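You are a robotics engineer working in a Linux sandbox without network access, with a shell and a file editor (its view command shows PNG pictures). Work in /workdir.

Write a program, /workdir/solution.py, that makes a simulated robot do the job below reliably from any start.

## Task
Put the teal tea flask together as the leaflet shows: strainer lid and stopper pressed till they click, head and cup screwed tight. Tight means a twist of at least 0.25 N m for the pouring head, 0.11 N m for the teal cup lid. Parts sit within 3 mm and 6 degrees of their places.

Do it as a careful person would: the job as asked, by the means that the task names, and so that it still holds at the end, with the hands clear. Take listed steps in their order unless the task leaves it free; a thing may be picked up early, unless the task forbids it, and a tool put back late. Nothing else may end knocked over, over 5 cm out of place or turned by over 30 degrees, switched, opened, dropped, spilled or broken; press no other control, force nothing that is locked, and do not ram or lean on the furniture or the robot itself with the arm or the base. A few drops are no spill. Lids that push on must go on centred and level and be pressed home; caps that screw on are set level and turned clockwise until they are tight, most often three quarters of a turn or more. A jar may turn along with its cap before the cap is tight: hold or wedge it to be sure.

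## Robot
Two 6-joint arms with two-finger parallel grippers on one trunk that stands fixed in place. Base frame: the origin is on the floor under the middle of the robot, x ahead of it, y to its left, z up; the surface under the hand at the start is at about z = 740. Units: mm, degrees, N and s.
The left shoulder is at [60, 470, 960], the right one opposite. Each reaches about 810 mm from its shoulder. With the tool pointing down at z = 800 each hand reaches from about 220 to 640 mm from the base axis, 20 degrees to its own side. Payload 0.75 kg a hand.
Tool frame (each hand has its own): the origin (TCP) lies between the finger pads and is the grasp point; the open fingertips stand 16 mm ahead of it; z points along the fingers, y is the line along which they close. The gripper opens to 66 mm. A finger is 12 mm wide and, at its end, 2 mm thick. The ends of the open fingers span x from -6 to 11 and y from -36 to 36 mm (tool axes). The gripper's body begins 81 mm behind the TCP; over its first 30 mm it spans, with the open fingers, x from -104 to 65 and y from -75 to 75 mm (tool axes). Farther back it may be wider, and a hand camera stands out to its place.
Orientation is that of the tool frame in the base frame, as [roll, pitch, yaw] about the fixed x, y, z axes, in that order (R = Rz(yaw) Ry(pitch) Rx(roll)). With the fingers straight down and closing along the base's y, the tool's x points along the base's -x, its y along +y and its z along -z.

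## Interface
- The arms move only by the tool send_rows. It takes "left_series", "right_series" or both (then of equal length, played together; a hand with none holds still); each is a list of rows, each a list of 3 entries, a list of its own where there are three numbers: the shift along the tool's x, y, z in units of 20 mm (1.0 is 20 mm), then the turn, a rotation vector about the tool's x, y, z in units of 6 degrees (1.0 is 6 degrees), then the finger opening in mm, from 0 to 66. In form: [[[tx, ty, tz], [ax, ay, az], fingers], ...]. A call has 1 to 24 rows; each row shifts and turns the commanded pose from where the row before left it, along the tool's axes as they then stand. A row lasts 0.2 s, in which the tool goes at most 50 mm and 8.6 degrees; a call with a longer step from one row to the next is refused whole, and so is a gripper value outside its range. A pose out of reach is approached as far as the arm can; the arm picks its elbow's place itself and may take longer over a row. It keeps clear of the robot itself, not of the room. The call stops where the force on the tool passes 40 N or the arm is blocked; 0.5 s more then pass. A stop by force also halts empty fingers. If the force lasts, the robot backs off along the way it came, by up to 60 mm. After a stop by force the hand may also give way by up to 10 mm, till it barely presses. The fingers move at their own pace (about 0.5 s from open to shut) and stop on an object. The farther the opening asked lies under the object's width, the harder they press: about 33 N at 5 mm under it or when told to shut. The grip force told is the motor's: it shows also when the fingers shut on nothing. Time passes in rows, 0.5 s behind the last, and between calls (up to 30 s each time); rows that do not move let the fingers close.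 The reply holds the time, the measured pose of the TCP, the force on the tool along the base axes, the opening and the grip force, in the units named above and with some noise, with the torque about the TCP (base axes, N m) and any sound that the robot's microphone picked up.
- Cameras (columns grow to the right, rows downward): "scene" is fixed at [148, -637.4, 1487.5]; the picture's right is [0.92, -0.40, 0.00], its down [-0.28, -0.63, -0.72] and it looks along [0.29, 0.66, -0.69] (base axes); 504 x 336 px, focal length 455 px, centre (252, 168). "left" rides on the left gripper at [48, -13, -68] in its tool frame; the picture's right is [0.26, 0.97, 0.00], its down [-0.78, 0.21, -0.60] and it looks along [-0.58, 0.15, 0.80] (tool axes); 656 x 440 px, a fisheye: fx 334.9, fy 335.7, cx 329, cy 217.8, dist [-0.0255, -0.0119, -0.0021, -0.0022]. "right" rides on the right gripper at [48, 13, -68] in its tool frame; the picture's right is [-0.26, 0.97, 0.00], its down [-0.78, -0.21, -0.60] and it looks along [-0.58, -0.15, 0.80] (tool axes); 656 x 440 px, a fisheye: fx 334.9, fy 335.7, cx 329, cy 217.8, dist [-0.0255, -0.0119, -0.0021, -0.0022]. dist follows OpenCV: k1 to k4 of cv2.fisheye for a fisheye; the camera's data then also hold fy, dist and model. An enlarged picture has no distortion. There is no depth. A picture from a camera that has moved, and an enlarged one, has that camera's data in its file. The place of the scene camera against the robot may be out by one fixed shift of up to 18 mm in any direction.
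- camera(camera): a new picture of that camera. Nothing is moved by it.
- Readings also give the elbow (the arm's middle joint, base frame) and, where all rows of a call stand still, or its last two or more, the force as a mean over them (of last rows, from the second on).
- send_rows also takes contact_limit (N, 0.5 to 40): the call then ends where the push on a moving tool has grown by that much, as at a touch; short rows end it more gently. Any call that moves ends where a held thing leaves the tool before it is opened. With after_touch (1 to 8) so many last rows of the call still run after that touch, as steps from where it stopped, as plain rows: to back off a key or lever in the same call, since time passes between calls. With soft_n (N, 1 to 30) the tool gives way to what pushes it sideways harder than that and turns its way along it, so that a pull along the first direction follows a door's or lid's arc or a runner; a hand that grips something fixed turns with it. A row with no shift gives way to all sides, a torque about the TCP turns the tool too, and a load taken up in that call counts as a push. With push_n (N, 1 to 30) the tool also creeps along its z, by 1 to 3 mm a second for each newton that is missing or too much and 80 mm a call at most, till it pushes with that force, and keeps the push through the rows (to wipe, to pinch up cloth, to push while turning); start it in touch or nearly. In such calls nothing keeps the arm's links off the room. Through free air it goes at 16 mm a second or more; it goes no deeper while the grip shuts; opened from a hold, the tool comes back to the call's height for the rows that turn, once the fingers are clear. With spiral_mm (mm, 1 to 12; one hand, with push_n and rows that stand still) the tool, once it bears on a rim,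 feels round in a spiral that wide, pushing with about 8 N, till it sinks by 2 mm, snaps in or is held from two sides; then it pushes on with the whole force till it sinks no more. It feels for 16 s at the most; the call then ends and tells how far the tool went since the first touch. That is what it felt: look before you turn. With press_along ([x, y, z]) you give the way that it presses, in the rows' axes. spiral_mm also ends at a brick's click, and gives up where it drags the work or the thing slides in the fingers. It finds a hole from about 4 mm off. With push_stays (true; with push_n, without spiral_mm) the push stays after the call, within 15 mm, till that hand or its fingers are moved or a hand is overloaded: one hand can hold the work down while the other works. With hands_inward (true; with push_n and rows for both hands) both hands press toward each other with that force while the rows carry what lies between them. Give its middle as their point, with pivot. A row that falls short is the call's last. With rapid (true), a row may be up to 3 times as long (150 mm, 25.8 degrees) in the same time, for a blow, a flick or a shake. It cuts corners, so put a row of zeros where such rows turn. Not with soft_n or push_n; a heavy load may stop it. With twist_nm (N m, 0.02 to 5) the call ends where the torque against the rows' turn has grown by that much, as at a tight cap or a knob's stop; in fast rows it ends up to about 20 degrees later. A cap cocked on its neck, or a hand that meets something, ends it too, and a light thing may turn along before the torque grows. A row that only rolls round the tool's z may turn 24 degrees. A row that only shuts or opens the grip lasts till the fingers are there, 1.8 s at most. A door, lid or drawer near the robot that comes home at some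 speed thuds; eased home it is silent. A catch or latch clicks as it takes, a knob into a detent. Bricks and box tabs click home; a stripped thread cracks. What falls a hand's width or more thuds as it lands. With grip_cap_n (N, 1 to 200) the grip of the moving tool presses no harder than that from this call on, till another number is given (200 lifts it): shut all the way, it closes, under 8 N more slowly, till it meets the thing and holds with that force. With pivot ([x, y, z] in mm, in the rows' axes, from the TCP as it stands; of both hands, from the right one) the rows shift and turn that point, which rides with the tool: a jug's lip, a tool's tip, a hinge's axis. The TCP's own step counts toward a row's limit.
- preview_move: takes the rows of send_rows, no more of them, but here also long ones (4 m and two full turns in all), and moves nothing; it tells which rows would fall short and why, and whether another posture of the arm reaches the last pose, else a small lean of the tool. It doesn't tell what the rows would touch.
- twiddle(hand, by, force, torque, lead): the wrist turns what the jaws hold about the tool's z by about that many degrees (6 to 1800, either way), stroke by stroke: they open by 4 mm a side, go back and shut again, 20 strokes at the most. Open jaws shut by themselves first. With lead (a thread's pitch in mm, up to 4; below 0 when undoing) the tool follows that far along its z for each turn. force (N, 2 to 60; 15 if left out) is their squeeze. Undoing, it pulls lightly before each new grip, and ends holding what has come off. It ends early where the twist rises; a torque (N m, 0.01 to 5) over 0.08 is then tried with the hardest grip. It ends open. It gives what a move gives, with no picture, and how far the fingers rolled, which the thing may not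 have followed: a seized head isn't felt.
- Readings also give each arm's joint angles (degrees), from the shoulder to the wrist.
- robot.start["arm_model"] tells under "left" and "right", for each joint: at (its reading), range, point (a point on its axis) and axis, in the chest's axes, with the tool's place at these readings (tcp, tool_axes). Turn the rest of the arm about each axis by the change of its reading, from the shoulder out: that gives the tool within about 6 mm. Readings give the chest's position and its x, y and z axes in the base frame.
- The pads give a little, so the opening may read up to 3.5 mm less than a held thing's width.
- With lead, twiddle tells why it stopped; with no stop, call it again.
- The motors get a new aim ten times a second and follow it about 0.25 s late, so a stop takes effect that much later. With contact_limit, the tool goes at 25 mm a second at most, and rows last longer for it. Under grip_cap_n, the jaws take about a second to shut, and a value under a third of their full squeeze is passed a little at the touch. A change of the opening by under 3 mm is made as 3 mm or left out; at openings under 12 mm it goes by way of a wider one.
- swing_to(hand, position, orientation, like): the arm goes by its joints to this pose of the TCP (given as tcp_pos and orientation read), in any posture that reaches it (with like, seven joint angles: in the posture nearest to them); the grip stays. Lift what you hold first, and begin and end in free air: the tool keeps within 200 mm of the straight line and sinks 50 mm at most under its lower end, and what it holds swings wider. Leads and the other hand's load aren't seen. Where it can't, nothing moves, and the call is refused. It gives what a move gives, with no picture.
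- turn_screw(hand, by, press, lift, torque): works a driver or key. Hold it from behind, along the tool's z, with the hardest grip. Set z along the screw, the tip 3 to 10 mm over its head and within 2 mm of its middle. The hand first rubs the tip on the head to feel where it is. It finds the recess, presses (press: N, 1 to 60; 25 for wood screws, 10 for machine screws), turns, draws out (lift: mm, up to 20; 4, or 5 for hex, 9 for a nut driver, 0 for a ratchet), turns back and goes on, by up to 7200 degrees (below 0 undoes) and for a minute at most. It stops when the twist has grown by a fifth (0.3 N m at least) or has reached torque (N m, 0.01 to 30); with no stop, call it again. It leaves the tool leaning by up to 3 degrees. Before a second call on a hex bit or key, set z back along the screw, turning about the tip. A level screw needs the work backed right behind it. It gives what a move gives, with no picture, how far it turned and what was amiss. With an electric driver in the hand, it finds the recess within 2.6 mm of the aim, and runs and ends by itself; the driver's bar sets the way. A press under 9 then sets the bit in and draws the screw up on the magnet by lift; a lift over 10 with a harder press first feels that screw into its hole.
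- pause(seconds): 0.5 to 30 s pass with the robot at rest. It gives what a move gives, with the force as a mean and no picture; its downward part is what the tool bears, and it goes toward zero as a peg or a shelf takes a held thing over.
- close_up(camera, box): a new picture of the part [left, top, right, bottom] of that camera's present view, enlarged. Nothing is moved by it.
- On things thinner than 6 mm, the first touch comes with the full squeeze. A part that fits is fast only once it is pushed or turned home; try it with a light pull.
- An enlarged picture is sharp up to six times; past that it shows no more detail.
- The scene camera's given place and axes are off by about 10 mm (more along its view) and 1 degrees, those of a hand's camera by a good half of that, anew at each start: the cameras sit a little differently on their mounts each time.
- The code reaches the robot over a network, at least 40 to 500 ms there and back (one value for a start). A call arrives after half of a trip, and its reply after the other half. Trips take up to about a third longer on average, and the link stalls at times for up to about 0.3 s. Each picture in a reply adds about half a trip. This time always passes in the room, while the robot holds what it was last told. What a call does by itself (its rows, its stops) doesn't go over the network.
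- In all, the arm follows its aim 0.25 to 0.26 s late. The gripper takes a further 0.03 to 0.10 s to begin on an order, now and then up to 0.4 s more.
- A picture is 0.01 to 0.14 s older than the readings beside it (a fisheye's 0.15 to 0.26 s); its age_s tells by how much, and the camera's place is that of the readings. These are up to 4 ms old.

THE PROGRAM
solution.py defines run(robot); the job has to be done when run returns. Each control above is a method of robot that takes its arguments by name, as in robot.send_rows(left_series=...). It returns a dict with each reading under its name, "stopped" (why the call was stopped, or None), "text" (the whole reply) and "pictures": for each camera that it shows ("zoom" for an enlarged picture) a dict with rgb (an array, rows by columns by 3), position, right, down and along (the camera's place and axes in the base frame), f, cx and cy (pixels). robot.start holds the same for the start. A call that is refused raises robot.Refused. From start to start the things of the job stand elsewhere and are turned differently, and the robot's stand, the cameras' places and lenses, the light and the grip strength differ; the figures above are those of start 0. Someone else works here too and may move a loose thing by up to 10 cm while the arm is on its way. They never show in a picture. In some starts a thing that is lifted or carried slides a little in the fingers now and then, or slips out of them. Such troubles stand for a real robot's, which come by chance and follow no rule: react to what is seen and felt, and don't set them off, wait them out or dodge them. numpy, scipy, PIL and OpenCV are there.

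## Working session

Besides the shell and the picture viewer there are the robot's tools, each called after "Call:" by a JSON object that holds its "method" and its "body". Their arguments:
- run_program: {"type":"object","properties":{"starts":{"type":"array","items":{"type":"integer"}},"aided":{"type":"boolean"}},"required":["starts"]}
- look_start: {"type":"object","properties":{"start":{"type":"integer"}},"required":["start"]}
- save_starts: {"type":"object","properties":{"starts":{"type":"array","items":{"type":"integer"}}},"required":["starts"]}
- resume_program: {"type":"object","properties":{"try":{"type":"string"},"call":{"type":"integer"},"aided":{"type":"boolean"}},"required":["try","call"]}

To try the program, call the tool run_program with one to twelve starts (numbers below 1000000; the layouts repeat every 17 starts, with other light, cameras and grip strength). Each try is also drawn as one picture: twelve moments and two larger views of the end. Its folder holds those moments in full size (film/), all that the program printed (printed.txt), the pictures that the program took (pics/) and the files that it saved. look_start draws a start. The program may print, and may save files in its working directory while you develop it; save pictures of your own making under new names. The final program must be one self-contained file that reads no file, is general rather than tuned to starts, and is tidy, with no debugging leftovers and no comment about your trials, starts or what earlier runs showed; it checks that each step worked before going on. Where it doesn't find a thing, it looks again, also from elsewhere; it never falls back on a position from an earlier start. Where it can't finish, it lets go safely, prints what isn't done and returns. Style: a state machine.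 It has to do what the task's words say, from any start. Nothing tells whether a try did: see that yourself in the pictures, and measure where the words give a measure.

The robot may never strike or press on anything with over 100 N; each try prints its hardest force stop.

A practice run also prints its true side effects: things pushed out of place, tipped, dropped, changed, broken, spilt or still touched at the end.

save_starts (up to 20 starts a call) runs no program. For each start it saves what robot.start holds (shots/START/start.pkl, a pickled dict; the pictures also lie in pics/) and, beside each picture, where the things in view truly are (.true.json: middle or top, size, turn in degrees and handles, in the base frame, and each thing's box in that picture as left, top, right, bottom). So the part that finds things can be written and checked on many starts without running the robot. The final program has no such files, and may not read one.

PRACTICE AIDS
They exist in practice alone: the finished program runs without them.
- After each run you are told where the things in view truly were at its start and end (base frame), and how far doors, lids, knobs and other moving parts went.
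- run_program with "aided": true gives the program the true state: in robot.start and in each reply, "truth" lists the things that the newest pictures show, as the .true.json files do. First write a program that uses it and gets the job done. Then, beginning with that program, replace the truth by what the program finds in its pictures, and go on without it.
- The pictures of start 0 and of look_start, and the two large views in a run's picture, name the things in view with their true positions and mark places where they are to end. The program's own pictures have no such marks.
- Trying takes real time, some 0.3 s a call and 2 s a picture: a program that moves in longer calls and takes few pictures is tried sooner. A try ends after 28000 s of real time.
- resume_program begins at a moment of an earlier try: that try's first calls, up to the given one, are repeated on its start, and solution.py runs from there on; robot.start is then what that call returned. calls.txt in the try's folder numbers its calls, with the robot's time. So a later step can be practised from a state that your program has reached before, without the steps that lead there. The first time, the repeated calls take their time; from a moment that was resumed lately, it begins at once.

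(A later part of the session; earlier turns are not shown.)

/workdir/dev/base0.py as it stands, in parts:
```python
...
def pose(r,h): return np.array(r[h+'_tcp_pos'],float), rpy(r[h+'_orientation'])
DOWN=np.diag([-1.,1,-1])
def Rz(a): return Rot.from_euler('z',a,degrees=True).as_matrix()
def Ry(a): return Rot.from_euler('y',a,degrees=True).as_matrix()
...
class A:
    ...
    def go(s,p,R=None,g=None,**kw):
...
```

```bash
cd /workdir; head -c 5200 runs/003_start0/printed.txt
```

```text
left t 1.0 cmd [ 318.5  155.5 1058. ] err [ 0.  -0.1  0.1] rot [0. 0. 0.] F [-0.9, -0.4, -0.6] T [-0.06, -0.07, -0.02] w 66.0 0.1 None [] real 0.7
t: 1.0
left_tcp_pos: [318.5, 155.4, 1058.1]
left_orientation: [179.4, -0.5, 179.9]
left_contact_force: [-0.9, -0.4, -0.6]
left_mean force: [-0.88, 1.1, -1.98]
left_torque: [-0.06, -0.07, -0.02]
left_gripper_width: 66.0
left_grasp_force: 0.1
left_joint angles: [50.6, 9.8, 0.0, 77.8, 0.0, 93.1, 50.5]
left_elbow: [129.8, 385.1, 1245.0]
right_tcp_pos: [263.8, -119.7, 1072.3]
right_orientation: [-179.5, -0.3, -179.9]
right_contact_force: [-2.2, -3.9, -2.8]
right_mean force: [-2.23, -3.36, -3.15]
right_torque: [0.15, -0.14, 0.0]
right_gripper_width: 66.0
right_grasp_force: 0.0
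right_joint angles: [59.8, 9.6, 0.0, 75.4, 0.0, 95.6, 59.7]
right_elbow: [115.0, -375.8, 1246.1]
left joints allow a turn about the tool's z of: [220.0, -120.0]
chest position: [0.1, -0.1, 960.1]
chest axes: [[1.0, 0.0, 0.0], [0.0, 1.0, 0.0], [0.0, 0.0, 1.0]]
dict_keys(['stopped', 'text', 't', 'left_tcp_pos', 'left_orientation', 'left_contact_force', 'left_mean force', 'left_torque', 'left_gripper_width', 'left_grasp_force', 'left_joint angles', 'left_elbow', 'right_tcp_pos', 'right_orientation', 'right_contact_force', 'right_mean force', 'right_torque', 'right_gripper_width', 'right_grasp_force', 'right_joint angles', 'right_elbow', "left joints allow a turn about the tool's z of", 'chest position', 'chest axes', 'pictures'])
left t 2.5 cmd [330. 200. 950.] err [-0.7 -2.  -3.6] rot [0.6 0.8 0.1] F [4.5, -4.0, -0.3] T [0.01, 0.12, 0.06] w 66.0 0.0 None [] real 0.8
left t 3.8 cmd [330. 200. 950.] err [-1.2 -1.3 -5.6] rot [0.6 0.8 0.1] F [4.4, -5.2, 0.7] T [0.08, 0.14, 0.0] w 66.0 0.1 None [] real 0.7
left t 6.8 cmd [330. 200. 950.] err [-1.3 -0.9 -5.6] rot [0.6 0.8 0.1] F [4.5, -4.5, -1.5] T [0.07, 0.11, 0.0] w 66.0 0.0 None [] real 0.0
left t 7.9 cmd [331. 200. 950.] err [-2.  -0.5 -5.5] rot [ 0.6  0.8 -0. ] F [3.1, -4.0, -1.6] T [0.05, 0.06, 0.01] w 66.0 0.1 None [] real 0.7
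left t 9.1 cmd [332. 200. 950.] err [-2.7  0.  -5.4] rot [ 0.6  0.8 -0. ] F [0.2, -1.7, -2.7] T [0.03, 0.0, 0.02] w 66.0 0.0 None [] real 0.6
left t 10.3 cmd [333. 200. 950.] err [-3.5  0.1 -5.2] rot [0.6 0.8 0.1] F [-2.5, 1.4, -1.4] T [-0.07, -0.04, 0.02] w 66.0 0.1 None [] real 0.6
left t 11.5 cmd [334. 200. 950.] err [-3.1  0.4 -5. ] rot [0.5 0.7 0.1] F [-0.3, -0.1, -1.2] T [-0.03, 0.04, 0.01] w 66.0 0.0 None [] real 0.6
left t 12.6 cmd [335. 200. 950.] err [-3.   0.1 -3.5] rot [0.3 0.5 0.1] F [-3.1, 2.3, -2.6] T [-0.06, -0.05, 0.03] w 66.0 0.1 None [] real 0.6
left t 13.8 cmd [336. 200. 950.] err [-2.9  1.  -3.1] rot [0.3 0.5 0.1] F [-2.6, 2.8, -1.9] T [-0.08, -0.09, 0.05] w 66.0 0.1 None [] real 0.7
left t 15.0 cmd [335. 200. 950.] err [-1.6  0.8 -2.8] rot [0.2 0.5 0.1] F [-1.9, 1.9, -1.9] T [-0.1, -0.07, 0.0] w 66.0 0.1 None [] real 0.6
left t 16.1 cmd [334. 200. 950.] err [-0.2  0.7 -2.6] rot [0.2 0.4 0.1] F [-0.5, 0.2, -1.3] T [-0.04, -0.04, 0.01] w 66.0 0.1 None [] real 0.7
left t 17.3 cmd [333. 200. 950.] err [ 0.8  0.6 -2.4] rot [0.2 0.4 0.1] F [1.6, -0.8, -1.5] T [-0.02, -0.02, -0.01] w 66.0 0.0 None [] real 0.6
left t 18.4 cmd [332. 200. 950.] err [ 1.4  0.3 -2.3] rot [0.2 0.4 0.1] F [2.2, -2.0, 0.4] T [-0.01, -0.01, 0.01] w 66.0 0.0 None [] real 0.7
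left t 19.6 cmd [331. 200. 950.] err [ 1.4 -0.7 -2.2] rot [0.2 0.4 0.1] F [3.6, -2.9, 0.3] T [-0.02, 0.01, -0.02] w 66.0 0.1 None [] real 0.7
left t 20.8 cmd [330. 200. 950.] err [ 2.  -0.1 -2.9] rot [0.3 0.5 0.1] F [3.4, -2.6, 1.0] T [0.08, 0.1, 0.03] w 66.0 0.0 None [] real 0.6
left t 22.0 cmd [330. 200. 952.] err [ 1.2 -0.5 -4.9] rot [0.3 0.5 0.1] F [4.2, -3.1, 0.0] T [-0.1, -0.1, -0.02] w 66.0 0.1 None [] real 0.6
left t 23.1 cmd [330. 200. 954.] err [ 0.   0.4 -6.9] rot [0.5 0.7 0.1] F [0.3, -0.9, -3.4] T [-0.09, -0.11, -0.02] w 66.0 0.1 None [] real 0.6
left t 24.4 cmd [330. 200. 956.] err [-0.6  1.4 -8.5] rot [0.8 1.  0.1] F [0.6, -0.2, -3.2] T [-0.1, -0.1, 0.0] w 66.0 0.1 None [] real 0.7
left t 25.6 cmd [330. 200. 958.] err [ -1.    1.8 -10. ] rot [0.9 1.1 0.1] F [0.2, -0.8, -2.8] T [-0.13, -0.11, 0.01] w 66.0 0.1 None [] real 0.7
left t 26.8 cmd [330. 200. 956.] err [-1.   1.6 -7.6] rot [0.8 1.  0.1] F [-0.4, -0.5, -2.7] T [0.01, 0.01, -0.03] w 66.0 0.0 None [] real 0.6
left t 27.9 cmd [330. 200. 954.] err [-0.4  0.9 -5.2] rot [0.7 0.9 0.1] F [3.0, -2.9, -0.8] T [0.12, 0.1, -0.02] w 66.0 0.1 None [] real 0.6
left t 29.1 cmd [330. 200. 952.] err [ 0.   0.2 -3.2] rot [ 0.5  0.7 -0. ] F [1.8, -1.4, -0.2] T [0.11, 0.14, 0.0] w 66.0 0.0 None [] real 0.6
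left t 30.2 cmd [330. 200. 950.] err [ 0.8 -0.6 -1.3] rot [ 0.2  0.4 -0. ] F [3.6, -3.9, 0.4] T [0.07, 0.11, -0.04] w 66.0 0.0 None [] real 0.6
left t 31.4 cmd [330. 202. 950.] err [ 0.4 -2.2 -2.6] rot [ 0.2  0.4 -0. ] F [3.3, -3.5, 1.1] T [0.07, 0.12, 0.01] w 66.0 0.2 None [] real 0.7
left t 32.6 cmd [330. 204. 950.] err [-0.6 -2.3 -4.5] rot [ 0.5  0.7 -0. ] F [3.9, -5.2, 0.5] T [0.12, 0.12, -0.01] w 66.0 0.1 None [] real 0.6
left t 33.8 cmd [330. 206. 950.] err [-0.4 -2.3 -5.4] rot [0.6 0.8 0.1] F [5.4, -5.6, 0.9] T [0.05, 0.12, 0.02] w 66.0 0.1 None [] real 0.6
left t 34.9 cmd [330. 204. 950.] err [-0.3 -
```

```bash
cd /workdir; cat >> dev/base0.py <<'EOF'
CAM={'left':np.array([48,-13,-68.]),'right':np.array([48,13,-68.])}
def proj(pic,P):
    d=np.atleast_2d(P)-pic['position']
    x,y,z=d@pic['right'],d@pic['down'],d@pic['along']
    if 'dist' in pic and pic.get('model')=='fisheye':
        r=np.hypot(x,y)+1e-9; th=np.arctan2(r,z); k=pic['dist']
        td=th*(1+k[0]*th**2+k[1]*th**4+k[2]*th**6+k[3]*th**8)
        return np.c_[pic['cx']+pic['f']*td*x/r,pic['cy']+pic['fy']*td*y/r]
    return np.c_[pic['cx']+pic['f']*x/z,pic['cy']+pic['f']*y/z]
def campic(a):
    p,R=pose(a.r,a.h); s=a.robot.start; p0,R0=pose(s,a.h); q=dict(s['pictures'][a.h]); M=R@R0.T
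    q['position']=p+M@(q['position']-p0)
    for k in('right','down','along'): q[k]=M@q[k]
    return q
def zoom(a,P,rad):
    q=campic(a); u=proj(q,P)[0]; h=335*rad/np.linalg.norm(P-q['position'])
    box=[int(max(0,u[0]-h)),int(max(0,u[1]-h)),int(min(656,u[0]+h)),int(min(440,u[1]+h))]
    return a.robot.close_up(camera=a.h,box=box)['pictures']['zoom']
def lookpose(h,P,dist,pitch,az):
    R=Rz(az)@Ry(-pitch)@DOWN
    al=R@np.array([-.58,.15 if h=='left' else -.15,.80])
    return np.array(P)-dist*al-R@CAM[h],R
EOF
cat dev/base0.py > solution.py; cat >> solution.py <<'EOF'
def run(robot):
    L=A(robot,'left'); Rr=A(robot,'right')
    T={t['name']:t for t in robot.start['truth']}
    log=[]
    def see(a,n,dist,pitch,az,rad):
        P=np.array(T[n]['centre']); p,R=lookpose(a.h,P,dist,pitch,az)
        if p[2]<900:
            p,R=lookpose(a.h,P,dist+(900-p[2])/np.cos(np.radians(36+pitch)),pitch,az)
        a.go(p,R); a.go(p)
        z=zoom(a,P,rad); log.append((n,a.h,{k:v for k,v in a.r.items() if k!='pictures'},z))
    Rr.go([250,-400,1050])
    for n,rad in (('teal flask body',80),('grip sleeve',55),('orange seal',50),('carry ring',60),('strainer lid',40),('leaf basket',55)):
        see(L,n,200,0,-50,rad)
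        if n!='leaf basket':see(L,n,200,-25,-50,rad)
        see(L,n,250,30,-50,rad)
    L.go([250,400,1050],DOWN)
    for n,rad in (('teal cup lid',55),('pouring head',55),('red stopper',35),('leaf basket',55)):
        see(Rr,n,200,0,50,rad)
        if n!='leaf basket':see(Rr,n,200,-25,50,rad)
        see(Rr,n,250,30,50,rad)
    pickle.dump(log,open('log.pkl','wb'))
EOF
```

```text
(no output)
```

Call:
{"method": "run_program", "body": {"starts": [0], "aided": true}}

```text
start 0: the program ran to its end; ended at 121 s after 86 calls; force stops 1, the hardest at 40 N; side effects: none; picture: runs/004_start0/film.png
truly, at the start (base frame, mm): teal flask body middle [337.0, 57.0, 802.0], turned -6.0 degrees; grip sleeve middle [463.0, 205.0, 765.0], turned 173.0 degrees; orange seal middle [350.0, 140.0, 754.0], turned -88.0 degrees; carry ring middle [347.0, 240.0, 755.0], turned 92.0 degrees; leaf basket middle [549.0, -13.0, 770.0], turned 101.0 degrees; strainer lid middle [515.0, 114.0, 750.0], turned -171.0 degrees; pouring head middle [443.0, -157.0, 764.0], turned 158.0 degrees; red stopper middle [493.0, -246.0, 749.0], turned -60.0 degrees; teal cup lid middle [417.0, -57.0, 765.0], turned 156.0 degrees; ring rest middle [348.0, 195.0, 746.0], turned -88.0 degrees
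truly, at the end (base frame, mm): teal flask body middle [337.0, 57.0, 802.0], turned -6.0 degrees; grip sleeve middle [392.0, 331.0, 765.0], turned 149.0 degrees; orange seal middle [271.0, 192.0, 754.0], turned -83.0 degrees; carry ring middle [264.0, 296.0, 755.0], turned 90.0 degrees; leaf basket middle [549.0, -13.0, 770.0], turned 101.0 degrees; strainer lid middle [515.0, 114.0, 750.0], turned -171.0 degrees; pouring head middle [443.0, -157.0, 764.0], turned 158.0 degrees; red stopper middle [493.0, -246.0, 749.0], turned -60.0 degrees; teal cup lid middle [417.0, -57.0, 765.0], turned 156.0 degrees; ring rest middle [262.0, 248.0, 746.0], turned -87.0 degrees; leaflet middle [751.0, -153.0, 873.0], turned -87.0 degrees
 -0.01, -0.05] w 66.0 0.0 None [] real 0.6
right t 89.1 cmd [ 359.7 -217.1  899.5] err [-7.7 -3.8 -3.6] rot [ 2.4 -1.1 -0.1] F [-4.0, -3.1, -1.0] T [0.09, -0.08, -0.01] w 66.0 0.0 None [] real 1.2
right t 90.2 cmd [ 359.7 -217.1  899.5] err [-6.2 -3.5 -3.6] rot [ 2.1 -1.   0. ] F [-2.6, -2.3, -0.4] T [0.15, -0.05, -0.03] w 66.0 0.0 None [] real 0.6
right t 92.7 cmd [ 409.6 -164.6  899.7] err [-6.  -4.4 -1.4] rot [ 2.2 -1.3 -0. ] F [-5.7, -6.6, -0.9] T [0.13, -0.09, -0.01] w 66.0 0.0 None [] real 1.2
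right t 93.8 cmd [ 409.6 -164.6  899.7] err [-5.1 -3.6 -1.5] rot [ 2.1 -1.1 -0.2] F [-5.9, -6.1, -0.6] T [0.16, -0.1, -0.01] w 66.0 0.0 None [] real 0.7
right t 97.1 cmd [ 207.9 -358.8  899.3] err [-3.6 -1.8 -9.9] rot [ 1.9 -1.  -0.1] F [4.4, 3.3, -1.0] T [-0.03, -0.2, -0.05] w 66.0 0.1 None [] real 1.8
right t 98.2 cmd [ 207.9 -358.8  899.3] err [ -3.9  -1.9 -10. ] rot [ 2.  -1.  -0.2] F [5.0, 3.3, -0.6] T [-0.04, -0.18, -0.06] w 66.0 0.2 None [] real 0.6
right t 100.9 cmd [ 400.7 -312.5  899.3] err [-7.8 -3.6 -5. ] rot [ 2.5 -1.3 -0.4] F [-4.5, -1.7, -0.6] T [0.03, -0.09, -0.03] w 66.0 0.1 None [] real 1.2
right t 102.1 cmd [ 400.7 -312.5  899.3] err [-6.2 -3.2 -5.3] rot [ 2.3 -1.3 -0.4] F [-4.2, -2.6, -0.5] T [0.11, -0.14, -0.01] w 66.0 0.1 None [] real 0.6
right t 104.5 cmd [ 456.  -254.4  899.5] err [-5.7 -4.1 -2.8] rot [ 2.5 -0.9 -0.1] F [-6.4, -3.7, -0.7] T [0.1, -0.08, 0.01] w 66.0 0.1 None [] real 1.1
right t 105.7 cmd [ 456.  -254.4  899.5] err [-5.  -2.9 -2.9] rot [ 2.2 -0.9 -0.2] F [-7.1, -4.6, -0.8] T [0.19, -0.11, 0.0] w 66.0 0.1 None [] real 0.9
right t 108.9 cmd [ 232.3 -469.7  899.2] err [ -3.9   0.  -15.5] rot [ 2.1 -0.6  0.5] F [3.7, -2.8, -2.0] T [-0.14, -0.03, -0.02] w 66.0 0.1 None [] real 1.6
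right t 110.1 cmd [ 232.3 -469.7  899.2] err [ -4.5  -0.6 -15.2] rot [ 2.5 -0.9  0.1] F [4.9, -2.0, -1.9] T [-0.16, 0.0, -0.06] w 66.0 0.0 None [] real 0.7
right t 114.4 cmd [469.4 -70.5 899.6] err [-4.  -5.1  2.2] rot [ 1.9 -1.  -0.4] F [-8.1, -8.7, -1.0] T [0.15, -0.07, 0.0] w 66.0 0.0 None [] real 2.1
right t 115.5 cmd [469.4 -70.5 899.6] err [-4.  -4.7  2.2] rot [ 1.8 -1.  -0.3] F [-7.9, -6.9, -1.4] T [0.11, -0.09, 0.0] w 66.0 0.0 None [] real 0.6
right t 118.6 cmd [ 324.2 -206.   899.4] err [-5.3 -3.9 -9.1] rot [ 1.2 -0.3  0. ] F [4.5, 3.9, -1.2] T [-0.07, 0.2, -0.02] w 66.0 0.0 None [] real 1.4
right t 119.8 cmd [ 324.2 -206.   899.4] err [-5.2 -4.1 -9.2] rot [ 1.1 -0.4 -0.1] F [3.9, 2.7, -1.3] T [-0.12, 0.19, 0.02] w 66.0 0.0 None [] real 0.7
```

```bash
cd /workdir; cut -c1-200 runs/004_start0/printed.txt | head -24; ls runs/004_start0 runs/004_start0/pics | head -30
```

```text
right t 2.4 cmd [ 250. -400. 1050.] err [ 2.   2.6 -0.1] rot [0.4 0.2 0.1] F [4.0, 2.2, 1.4] T [0.04, -0.21, 0.0] w 66.0 0.0 None [] real 1.3
left t 4.7 cmd [276.7 100.7 899.9] err [ 1.8 -0.8  7.8] rot [-0.7 -0.4  0.8] F [0.0, -0.4, 3.5] T [0.1, 0.11, 0.04] w 66.0 0.0 None [] real 1.8
left t 5.9 cmd [276.7 100.7 899.9] err [ 1.9 -1.1  6.7] rot [-0.7 -0.4  0.7] F [2.0, 0.2, 2.6] T [0.11, 0.11, 0.04] w 66.0 0.1 None [] real 0.6
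left t 8.3 cmd [309.4  63.5 914.1] err [-0.5  0.4  2.3] rot [-0.3 -0.5 -0.2] F [-6.2, 9.4, -0.8] T [-0.07, -0.12, 0.02] w 66.0 0.0 None [] real 1.1
left t 9.5 cmd [309.4  63.5 914.1] err [-0.4 -0.2  3. ] rot [-0.2 -0.3 -0.1] F [-7.2, 9.5, -1.4] T [-0.09, -0.13, 0.05] w 66.0 0.1 None [] real 0.6
left t 12.6 cmd [166.8 203.2 899.7] err [ 3.  -0.2 -0.7] rot [ 0.7 -0.   0.5] F [1.1, -4.8, -0.4] T [0.1, -0.02, 0.1] w 66.0 0.1 None [] real 1.6
left t 13.7 cmd [166.8 203.2 899.7] err [ 2.3  1.1 -1.2] rot [ 0.7 -0.5  0.1] F [1.5, -4.4, -1.5] T [0.13, 0.05, 0.11] w 66.0 0.1 None [] real 0.7
left t 16.6 cmd [380.3 264.7 899.5] err [-5.  -0.8  2.1] rot [-0.7 -0.2 -0. ] F [-4.9, 2.3, -0.8] T [-0.1, -0.04, 0.03] w 66.0 0.1 None [] real 1.2
left t 17.8 cmd [380.3 264.7 899.5] err [-3.5 -1.1  2.3] rot [-0.7 -0.2 -0. ] F [-5.1, 2.4, -0.4] T [-0.1, -0.09, 0.02] w 66.0 0.1 None [] real 0.6
left t 20.2 cmd [429.9 212.6 899.7] err [-1.1  0.9  2.5] rot [-0.9 -0.3  0.1] F [-6.3, 5.4, -0.9] T [-0.08, -0.05, -0.01] w 66.0 0.1 None [] real 1.0
left t 21.4 cmd [429.9 212.6 899.7] err [-0.3  0.3  2.5] rot [-0.6 -0.   0.1] F [-7.0, 6.1, -0.2] T [-0.07, -0.12, -0.01] w 66.0 0.1 None [] real 0.8
left t 24.5 cmd [229.6 405.3 899.3] err [ 3.  -2.7 -0.1] rot [-0.2  0.1 -0.7] F [3.6, -0.6, 0.6] T [0.09, -0.1, 0.04] w 66.0 0.0 None [] real 2.2
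left t 25.7 cmd [229.6 405.3 899.3] err [ 1.8 -1.8  0.4] rot [-0.6 -0.1 -0.2] F [5.1, -1.1, -0.6] T [0.09, -0.09, 0.02] w 66.0 0.1 None [] real 0.7
left t 28.5 cmd [260.7 204.4 899.4] err [-0.1  3.5  3.1] rot [-0.7 -0.4  0.1] F [-2.4, 4.4, -0.2] T [-0.06, -0.06, 0.0] w 66.0 0.0 None [] real 1.3
left t 29.7 cmd [260.7 204.4 899.4] err [0.5 2.  2.7] rot [-0.5 -0.3  0.1] F [-3.3, 4.3, -1.5] T [-0.13, -0.09, 0.01] w 66.0 0.0 None [] real 0.6
left t 32.1 cmd [314.2 148.1 899.6] err [-1.6  1.7  2.8] rot [-0.3 -0.5 -0.2] F [-4.8, 5.6, -0.8] T [-0.05, -0.05, 0.0] w 66.0 0.1 None [] real 1.1
left t 33.3 cmd [314.2 148.1 899.6] err [-0.8  0.8  3.2] rot [-0.3 -0.5 -0.1] F [-4.4, 6.1, -1.2] T [-0.09, -0.08, 0.02] w 66.0 0.1 None [] real 0.7
left t 36.6 cmd [ 97.8 356.4 899.2] err [ 10.8 -12.2   0.6] rot [1.2 1.2 0.4] F [0.6, -5.5, 1.4] T [-0.11, 0.11, -0.02] w 66.0 0.1 None [] real 2.0
left t 37.8 cmd [ 97.8 356.4 899.2] err [ 10.8 -11.9   0.3] rot [1.3 1.1 0.2] F [-0.1, -4.4, 1.0] T [-0.1, 0.09, -0.05] w 66.0 0.0 None [] real 1.0
left t 40.8 cmd [258.3 304.  899.4] err [  7.6 -10.5  -5.4] rot [1.  1.3 0.1] F [-4.4, 3.6, -0.9] T [-0.13, -0.08, 0.07] w 66.0 0.1 None [] real 2.2
left t 42.0 cmd [258.3 304.  899.4] err [ 8.5 -9.9 -5.3] rot [1.2 1.2 0. ] F [-3.9, 3.5, -1.2] T [-0.15, -0.09, -0.01] w 66.0 0.1 None [] real 1.0
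left t 44.4 cmd [311.5 248.1 899.6] err [ 8.7 -8.5 -7.4] rot [1.1 1.2 0.2] F [-4.5, 4.9, -0.4] T [-0.1, -0.04, 0.01] w 66.0 0.0 None [] real 1.3
left t 45.6 cmd [311.5 248.1 899.6] err [ 8.8 -9.4 -6.8] rot [1.3 1.4 0.2] F [-4.5, 5.0, 0.1] T [-0.12, -0.09, -0.02] w 66.0 0.0 None [] real 0.7
left t 48.6 cmd [ 96.5 455.  899.2] err [ 59.5 -58.5   1.8] rot [10.6  9.  -0.1] F [3.8, -3.3, 1.9] T [-0.02, -0.13, 0.06] w 66.0 0.0 None [] real 1.6
runs/004_start0:
calls.txt
film
film.png
log.pkl
pics
printed.txt
solution.py

runs/004_start0/pics:
000_left.json
000_left.png
000_right.json
000_right.png
000_scene.json
000_scene.png
005_zoom.json
005_zoom.png
008_zoom.json
008_zoom.png
012_zoom.json
012_zoom.png
016_zoom.json
016_zoom.png
019_zoom.json
019_zoom.png
023_zoom.json
023_zoom.png
027_zoom.json
027_zoom.png
```

View /workdir/runs/004_start0/film.png

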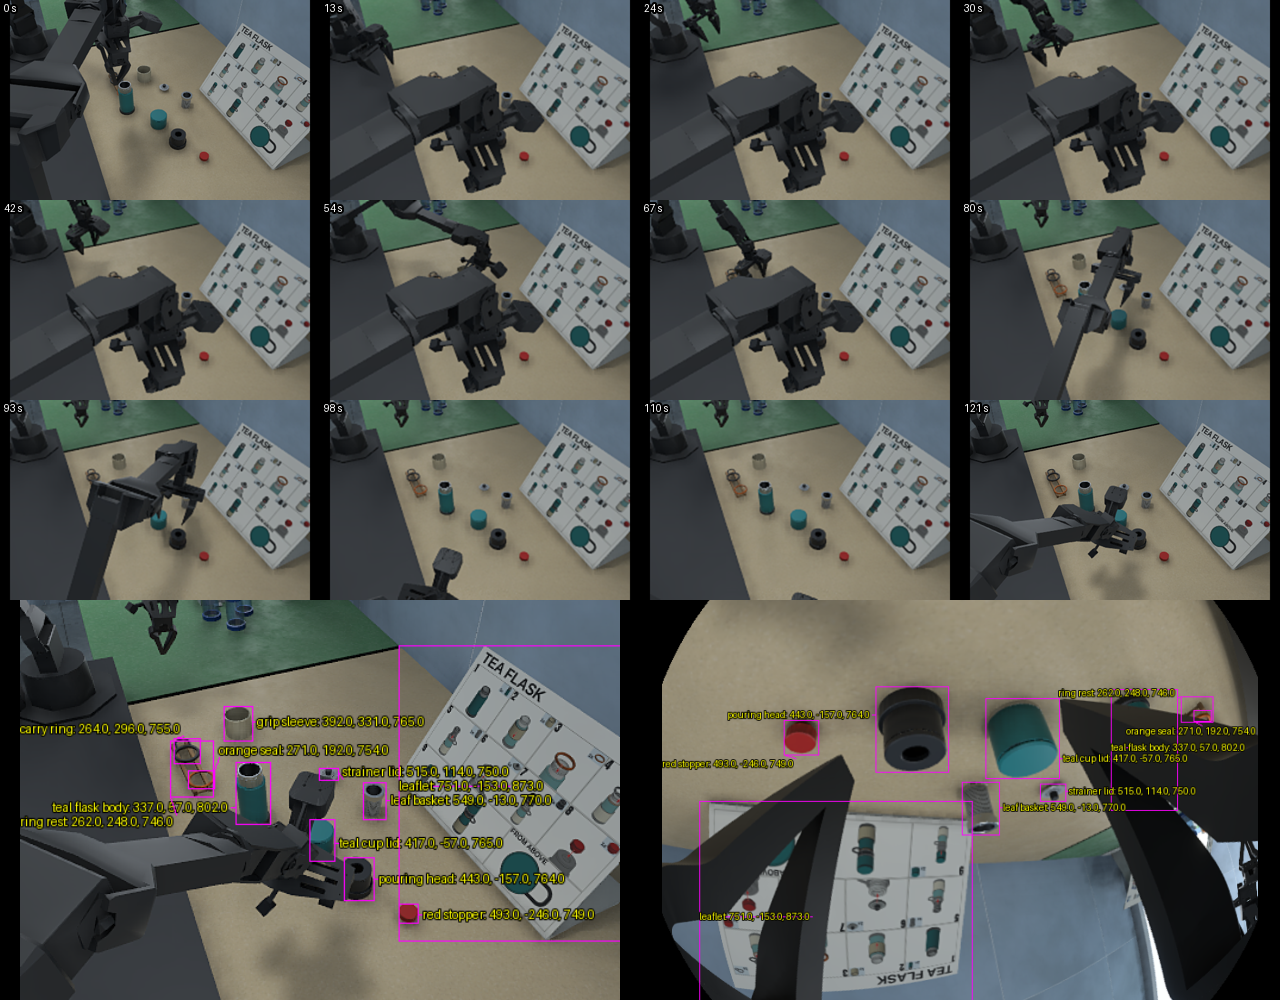

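```bash
cd /workdir; cut -c1-220 runs/004_start0/printed.txt | sed -n 25,38p; cat > /tmp/l.py <<'EOF'
import pickle,numpy as np,cv2
log=pickle.load(open('runs/004_start0/log.pkl','rb'))
for n,h,r,z in log: print(n,r['t'],[ (t['name'][:6],t['centre'][:2]) for t in r.get('truth',[]) if t['name'] in('grip sleeve','ring rest')])
ims=[cv2.resize(z['rgb'],(400,400),interpolation=cv2.INTER_AREA) for n,h,r,z in log]
while len(ims)%5: ims.append(ims[0]*0)
W=np.vstack([np.hstack(ims[i:i+5]) for i in range(0,len(ims),5)])
cv2.imwrite('/tmp/a.png',W[:,:,::-1])
EOF
python3 /tmp/l.py
```

```text
left t 49.8 cmd [ 96.5 455.  899.2] err [ 59.2 -58.4   1.4] rot [10.5  9.1 -0.1] F [4.0, -3.1, 0.8] T [-0.04, -0.17, 0.01] w 66.0 0.0 None [] real 0.7
left t 53.7 cmd [423.3 180.1 899.4] err [  48.   -45.9 -104.2] rot [10.6  9.4  0.1] F [-8.3, 7.4, 0.5] T [-0.05, -0.06, 0.02] w 66.0 0.1 None [] real 2.1
left t 54.9 cmd [423.3 180.1 899.4] err [  49.2  -47.1 -104. ] rot [10.9  9.8  0.2] F [-9.9, 8.5, 1.0] T [-0.12, -0.08, 0.02] w 66.0 0.1 None [] real 0.8
left t 56.8 cmd [478.3 122.3 899.6] err [   0.3    4.  -107.3] rot [-5.8 -4.6  0.3] F [-10.3, 8.6, 0.9] T [-0.09, -0.08, 0.0] w 66.0 0.0 None [] real 1.2
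left t 57.9 cmd [478.3 122.3 899.6] err [   0.3    3.9 -107. ] rot [-5.7 -4.7  0.2] F [-9.2, 7.6, 1.1] T [-0.14, -0.08, 0.03] w 66.0 0.0 None [] real 0.8
left t 61.7 cmd [256.  336.3 899.2] err [  68.9  -65.4 -137.5] rot [ 6.7  6.3 -0. ] F [3.2, -3.6, -0.5] T [-0.17, 0.22, -0.05] w 66.0 0.0 None [] real 3.6
left t 62.9 cmd [256.  336.3 899.2] err [  68.9  -65.3 -137.5] rot [6.6 6.3 0.1] F [4.7, -2.3, -1.4] T [-0.12, 0.17, -0.05] w 66.0 0.0 None [] real 1.8
left t 65.4 cmd [469.4  44.5 899.6] err [-111.6  183.2 -139.7] rot [-12.6  -9.9  -0.5] F [2.7, -2.1, 2.7] T [0.0, 0.2, -0.09] w 66.0 0.0 stopped in row 4 (left hand): the force on the tool passed its limit at 40 N (the r
left t 66.6 cmd [469.4  44.5 899.6] err [-111.6  183.3 -139.7] rot [-12.7  -9.8  -0.3] F [0.4, -0.6, 0.0] T [-0.04, 0.01, -0.01] w 66.0 0.2 None [] real 0.6
left t 69.2 cmd [324.2 180.  899.4] err [  20.3   59.5 -137.7] rot [4.8 4.8 1.3] F [7.8, -8.5, 6.3] T [-0.34, 0.22, 0.2] w 66.0 0.1 None [] real 1.4
left t 70.4 cmd [324.2 180.  899.4] err [  20.1   59.8 -137.7] rot [4.7 4.9 1.5] F [7.1, -8.5, 6.5] T [-0.34, 0.18, 0.25] w 66.0 0.1 None [] real 0.7
left t 73.9 cmd [ 250.  400. 1050.] err [  25.4   49.3 -123. ] rot [ 6.1  7.  -0.9] F [-0.4, -1.5, -3.7] T [-0.09, -0.09, 0.01] w 66.0 0.1 None [] real 1.8
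right t 76.7 cmd [ 334.3 -116.7  899.5] err [-2.3 -3.1  1.4] rot [-0.2  0.6 -0.5] F [-3.8, -4.5, 0.0] T [-0.15, 0.13, -0.07] w 66.0 0.1 None [] real 1.8
right t 77.8 cmd [ 334.3 -116.7  899.5] err [-1.6 -1.5  1. ] rot [-0.1  0.5 -0.4] F [-3.1, -5.4, 0.7] T [-0.1, 0.13, -0.04] w 66.0 0.0 None [] real 0.6
teal flask body 5.9 [('grip s', [463.0, 205.0]), ('ring r', [348.0, 195.0])]
teal flask body 9.5 [('grip s', [463.0, 205.0]), ('ring r', [348.0, 195.0])]
teal flask body 13.7 [('grip s', [463.0, 205.0]), ('ring r', [348.0, 195.0])]
grip sleeve 17.8 [('grip s', [463.0, 205.0]), ('ring r', [348.0, 195.0])]
grip sleeve 21.4 [('grip s', [463.0, 205.0]), ('ring r', [348.0, 195.0])]
grip sleeve 25.7 [('grip s', [463.0, 205.0]), ('ring r', [348.0, 195.0])]
orange seal 29.7 [('grip s', [463.0, 205.0]), ('ring r', [348.0, 195.0])]
orange seal 33.3 [('grip s', [463.0, 205.0]), ('ring r', [348.0, 195.0])]
orange seal 37.8 [('grip s', [463.0, 205.0]), ('ring r', [348.0, 195.0])]
carry ring 42.0 [('grip s', [463.0, 205.0]), ('ring r', [348.0, 195.0])]
carry ring 45.6 [('grip s', [463.0, 205.0]), ('ring r', [348.0, 195.0])]
carry ring 49.8 [('grip s', [463.0, 205.0]), ('ring r', [348.0, 195.0])]
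strainer lid 54.9 [('grip s', [463.0, 205.0]), ('ring r', [348.0, 195.0])]
strainer lid 57.9 [('grip s', [463.0, 205.0]), ('ring r', [348.0, 195.0])]
strainer lid 62.9 [('grip s', [392.0, 331.0]), ('ring r', [262.0, 248.0])]
leaf basket 66.6 [('grip s', [392.0, 331.0]), ('ring r', [262.0, 248.0])]
leaf basket 70.4 [('grip s', [392.0, 331.0]), ('ring r', [262.0, 248.0])]
teal cup lid 77.8 [('grip s', [392.0, 331.0]), ('ring r', [262.0, 248.0])]
teal cup lid 81.5 [('grip s', [392.0, 331.0]), ('ring r', [262.0, 248.0])]
teal cup lid 86.4 [('grip s', [392.0, 331.0]), ('ring r', [262.0, 248.0])]
pouring head 90.2 [('grip s', [392.0, 331.0]), ('ring r', [262.0, 248.0])]
pouring head 93.8 [('grip s', [392.0, 331.0]), ('ring r', [262.0, 248.0])]
pouring head 98.2 [('grip s', [392.0, 331.0]), ('ring r', [262.0, 248.0])]
red stopper 102.1 [('grip s', [392.0, 331.0]), ('ring r', [262.0, 248.0])]
red stopper 105.7 [('grip s', [392.0, 331.0]), ('ring r', [262.0, 248.0])]
red stopper 110.1 [('grip s', [392.0, 331.0]), ('ring r', [262.0, 248.0])]
leaf basket 115.5 [('grip s', [392.0, 331.0]), ('ring r', [262.0, 248.0])]
leaf basket 119.8 [('grip s', [392.0, 331.0]), ('ring r', [262.0, 248.0])]
```

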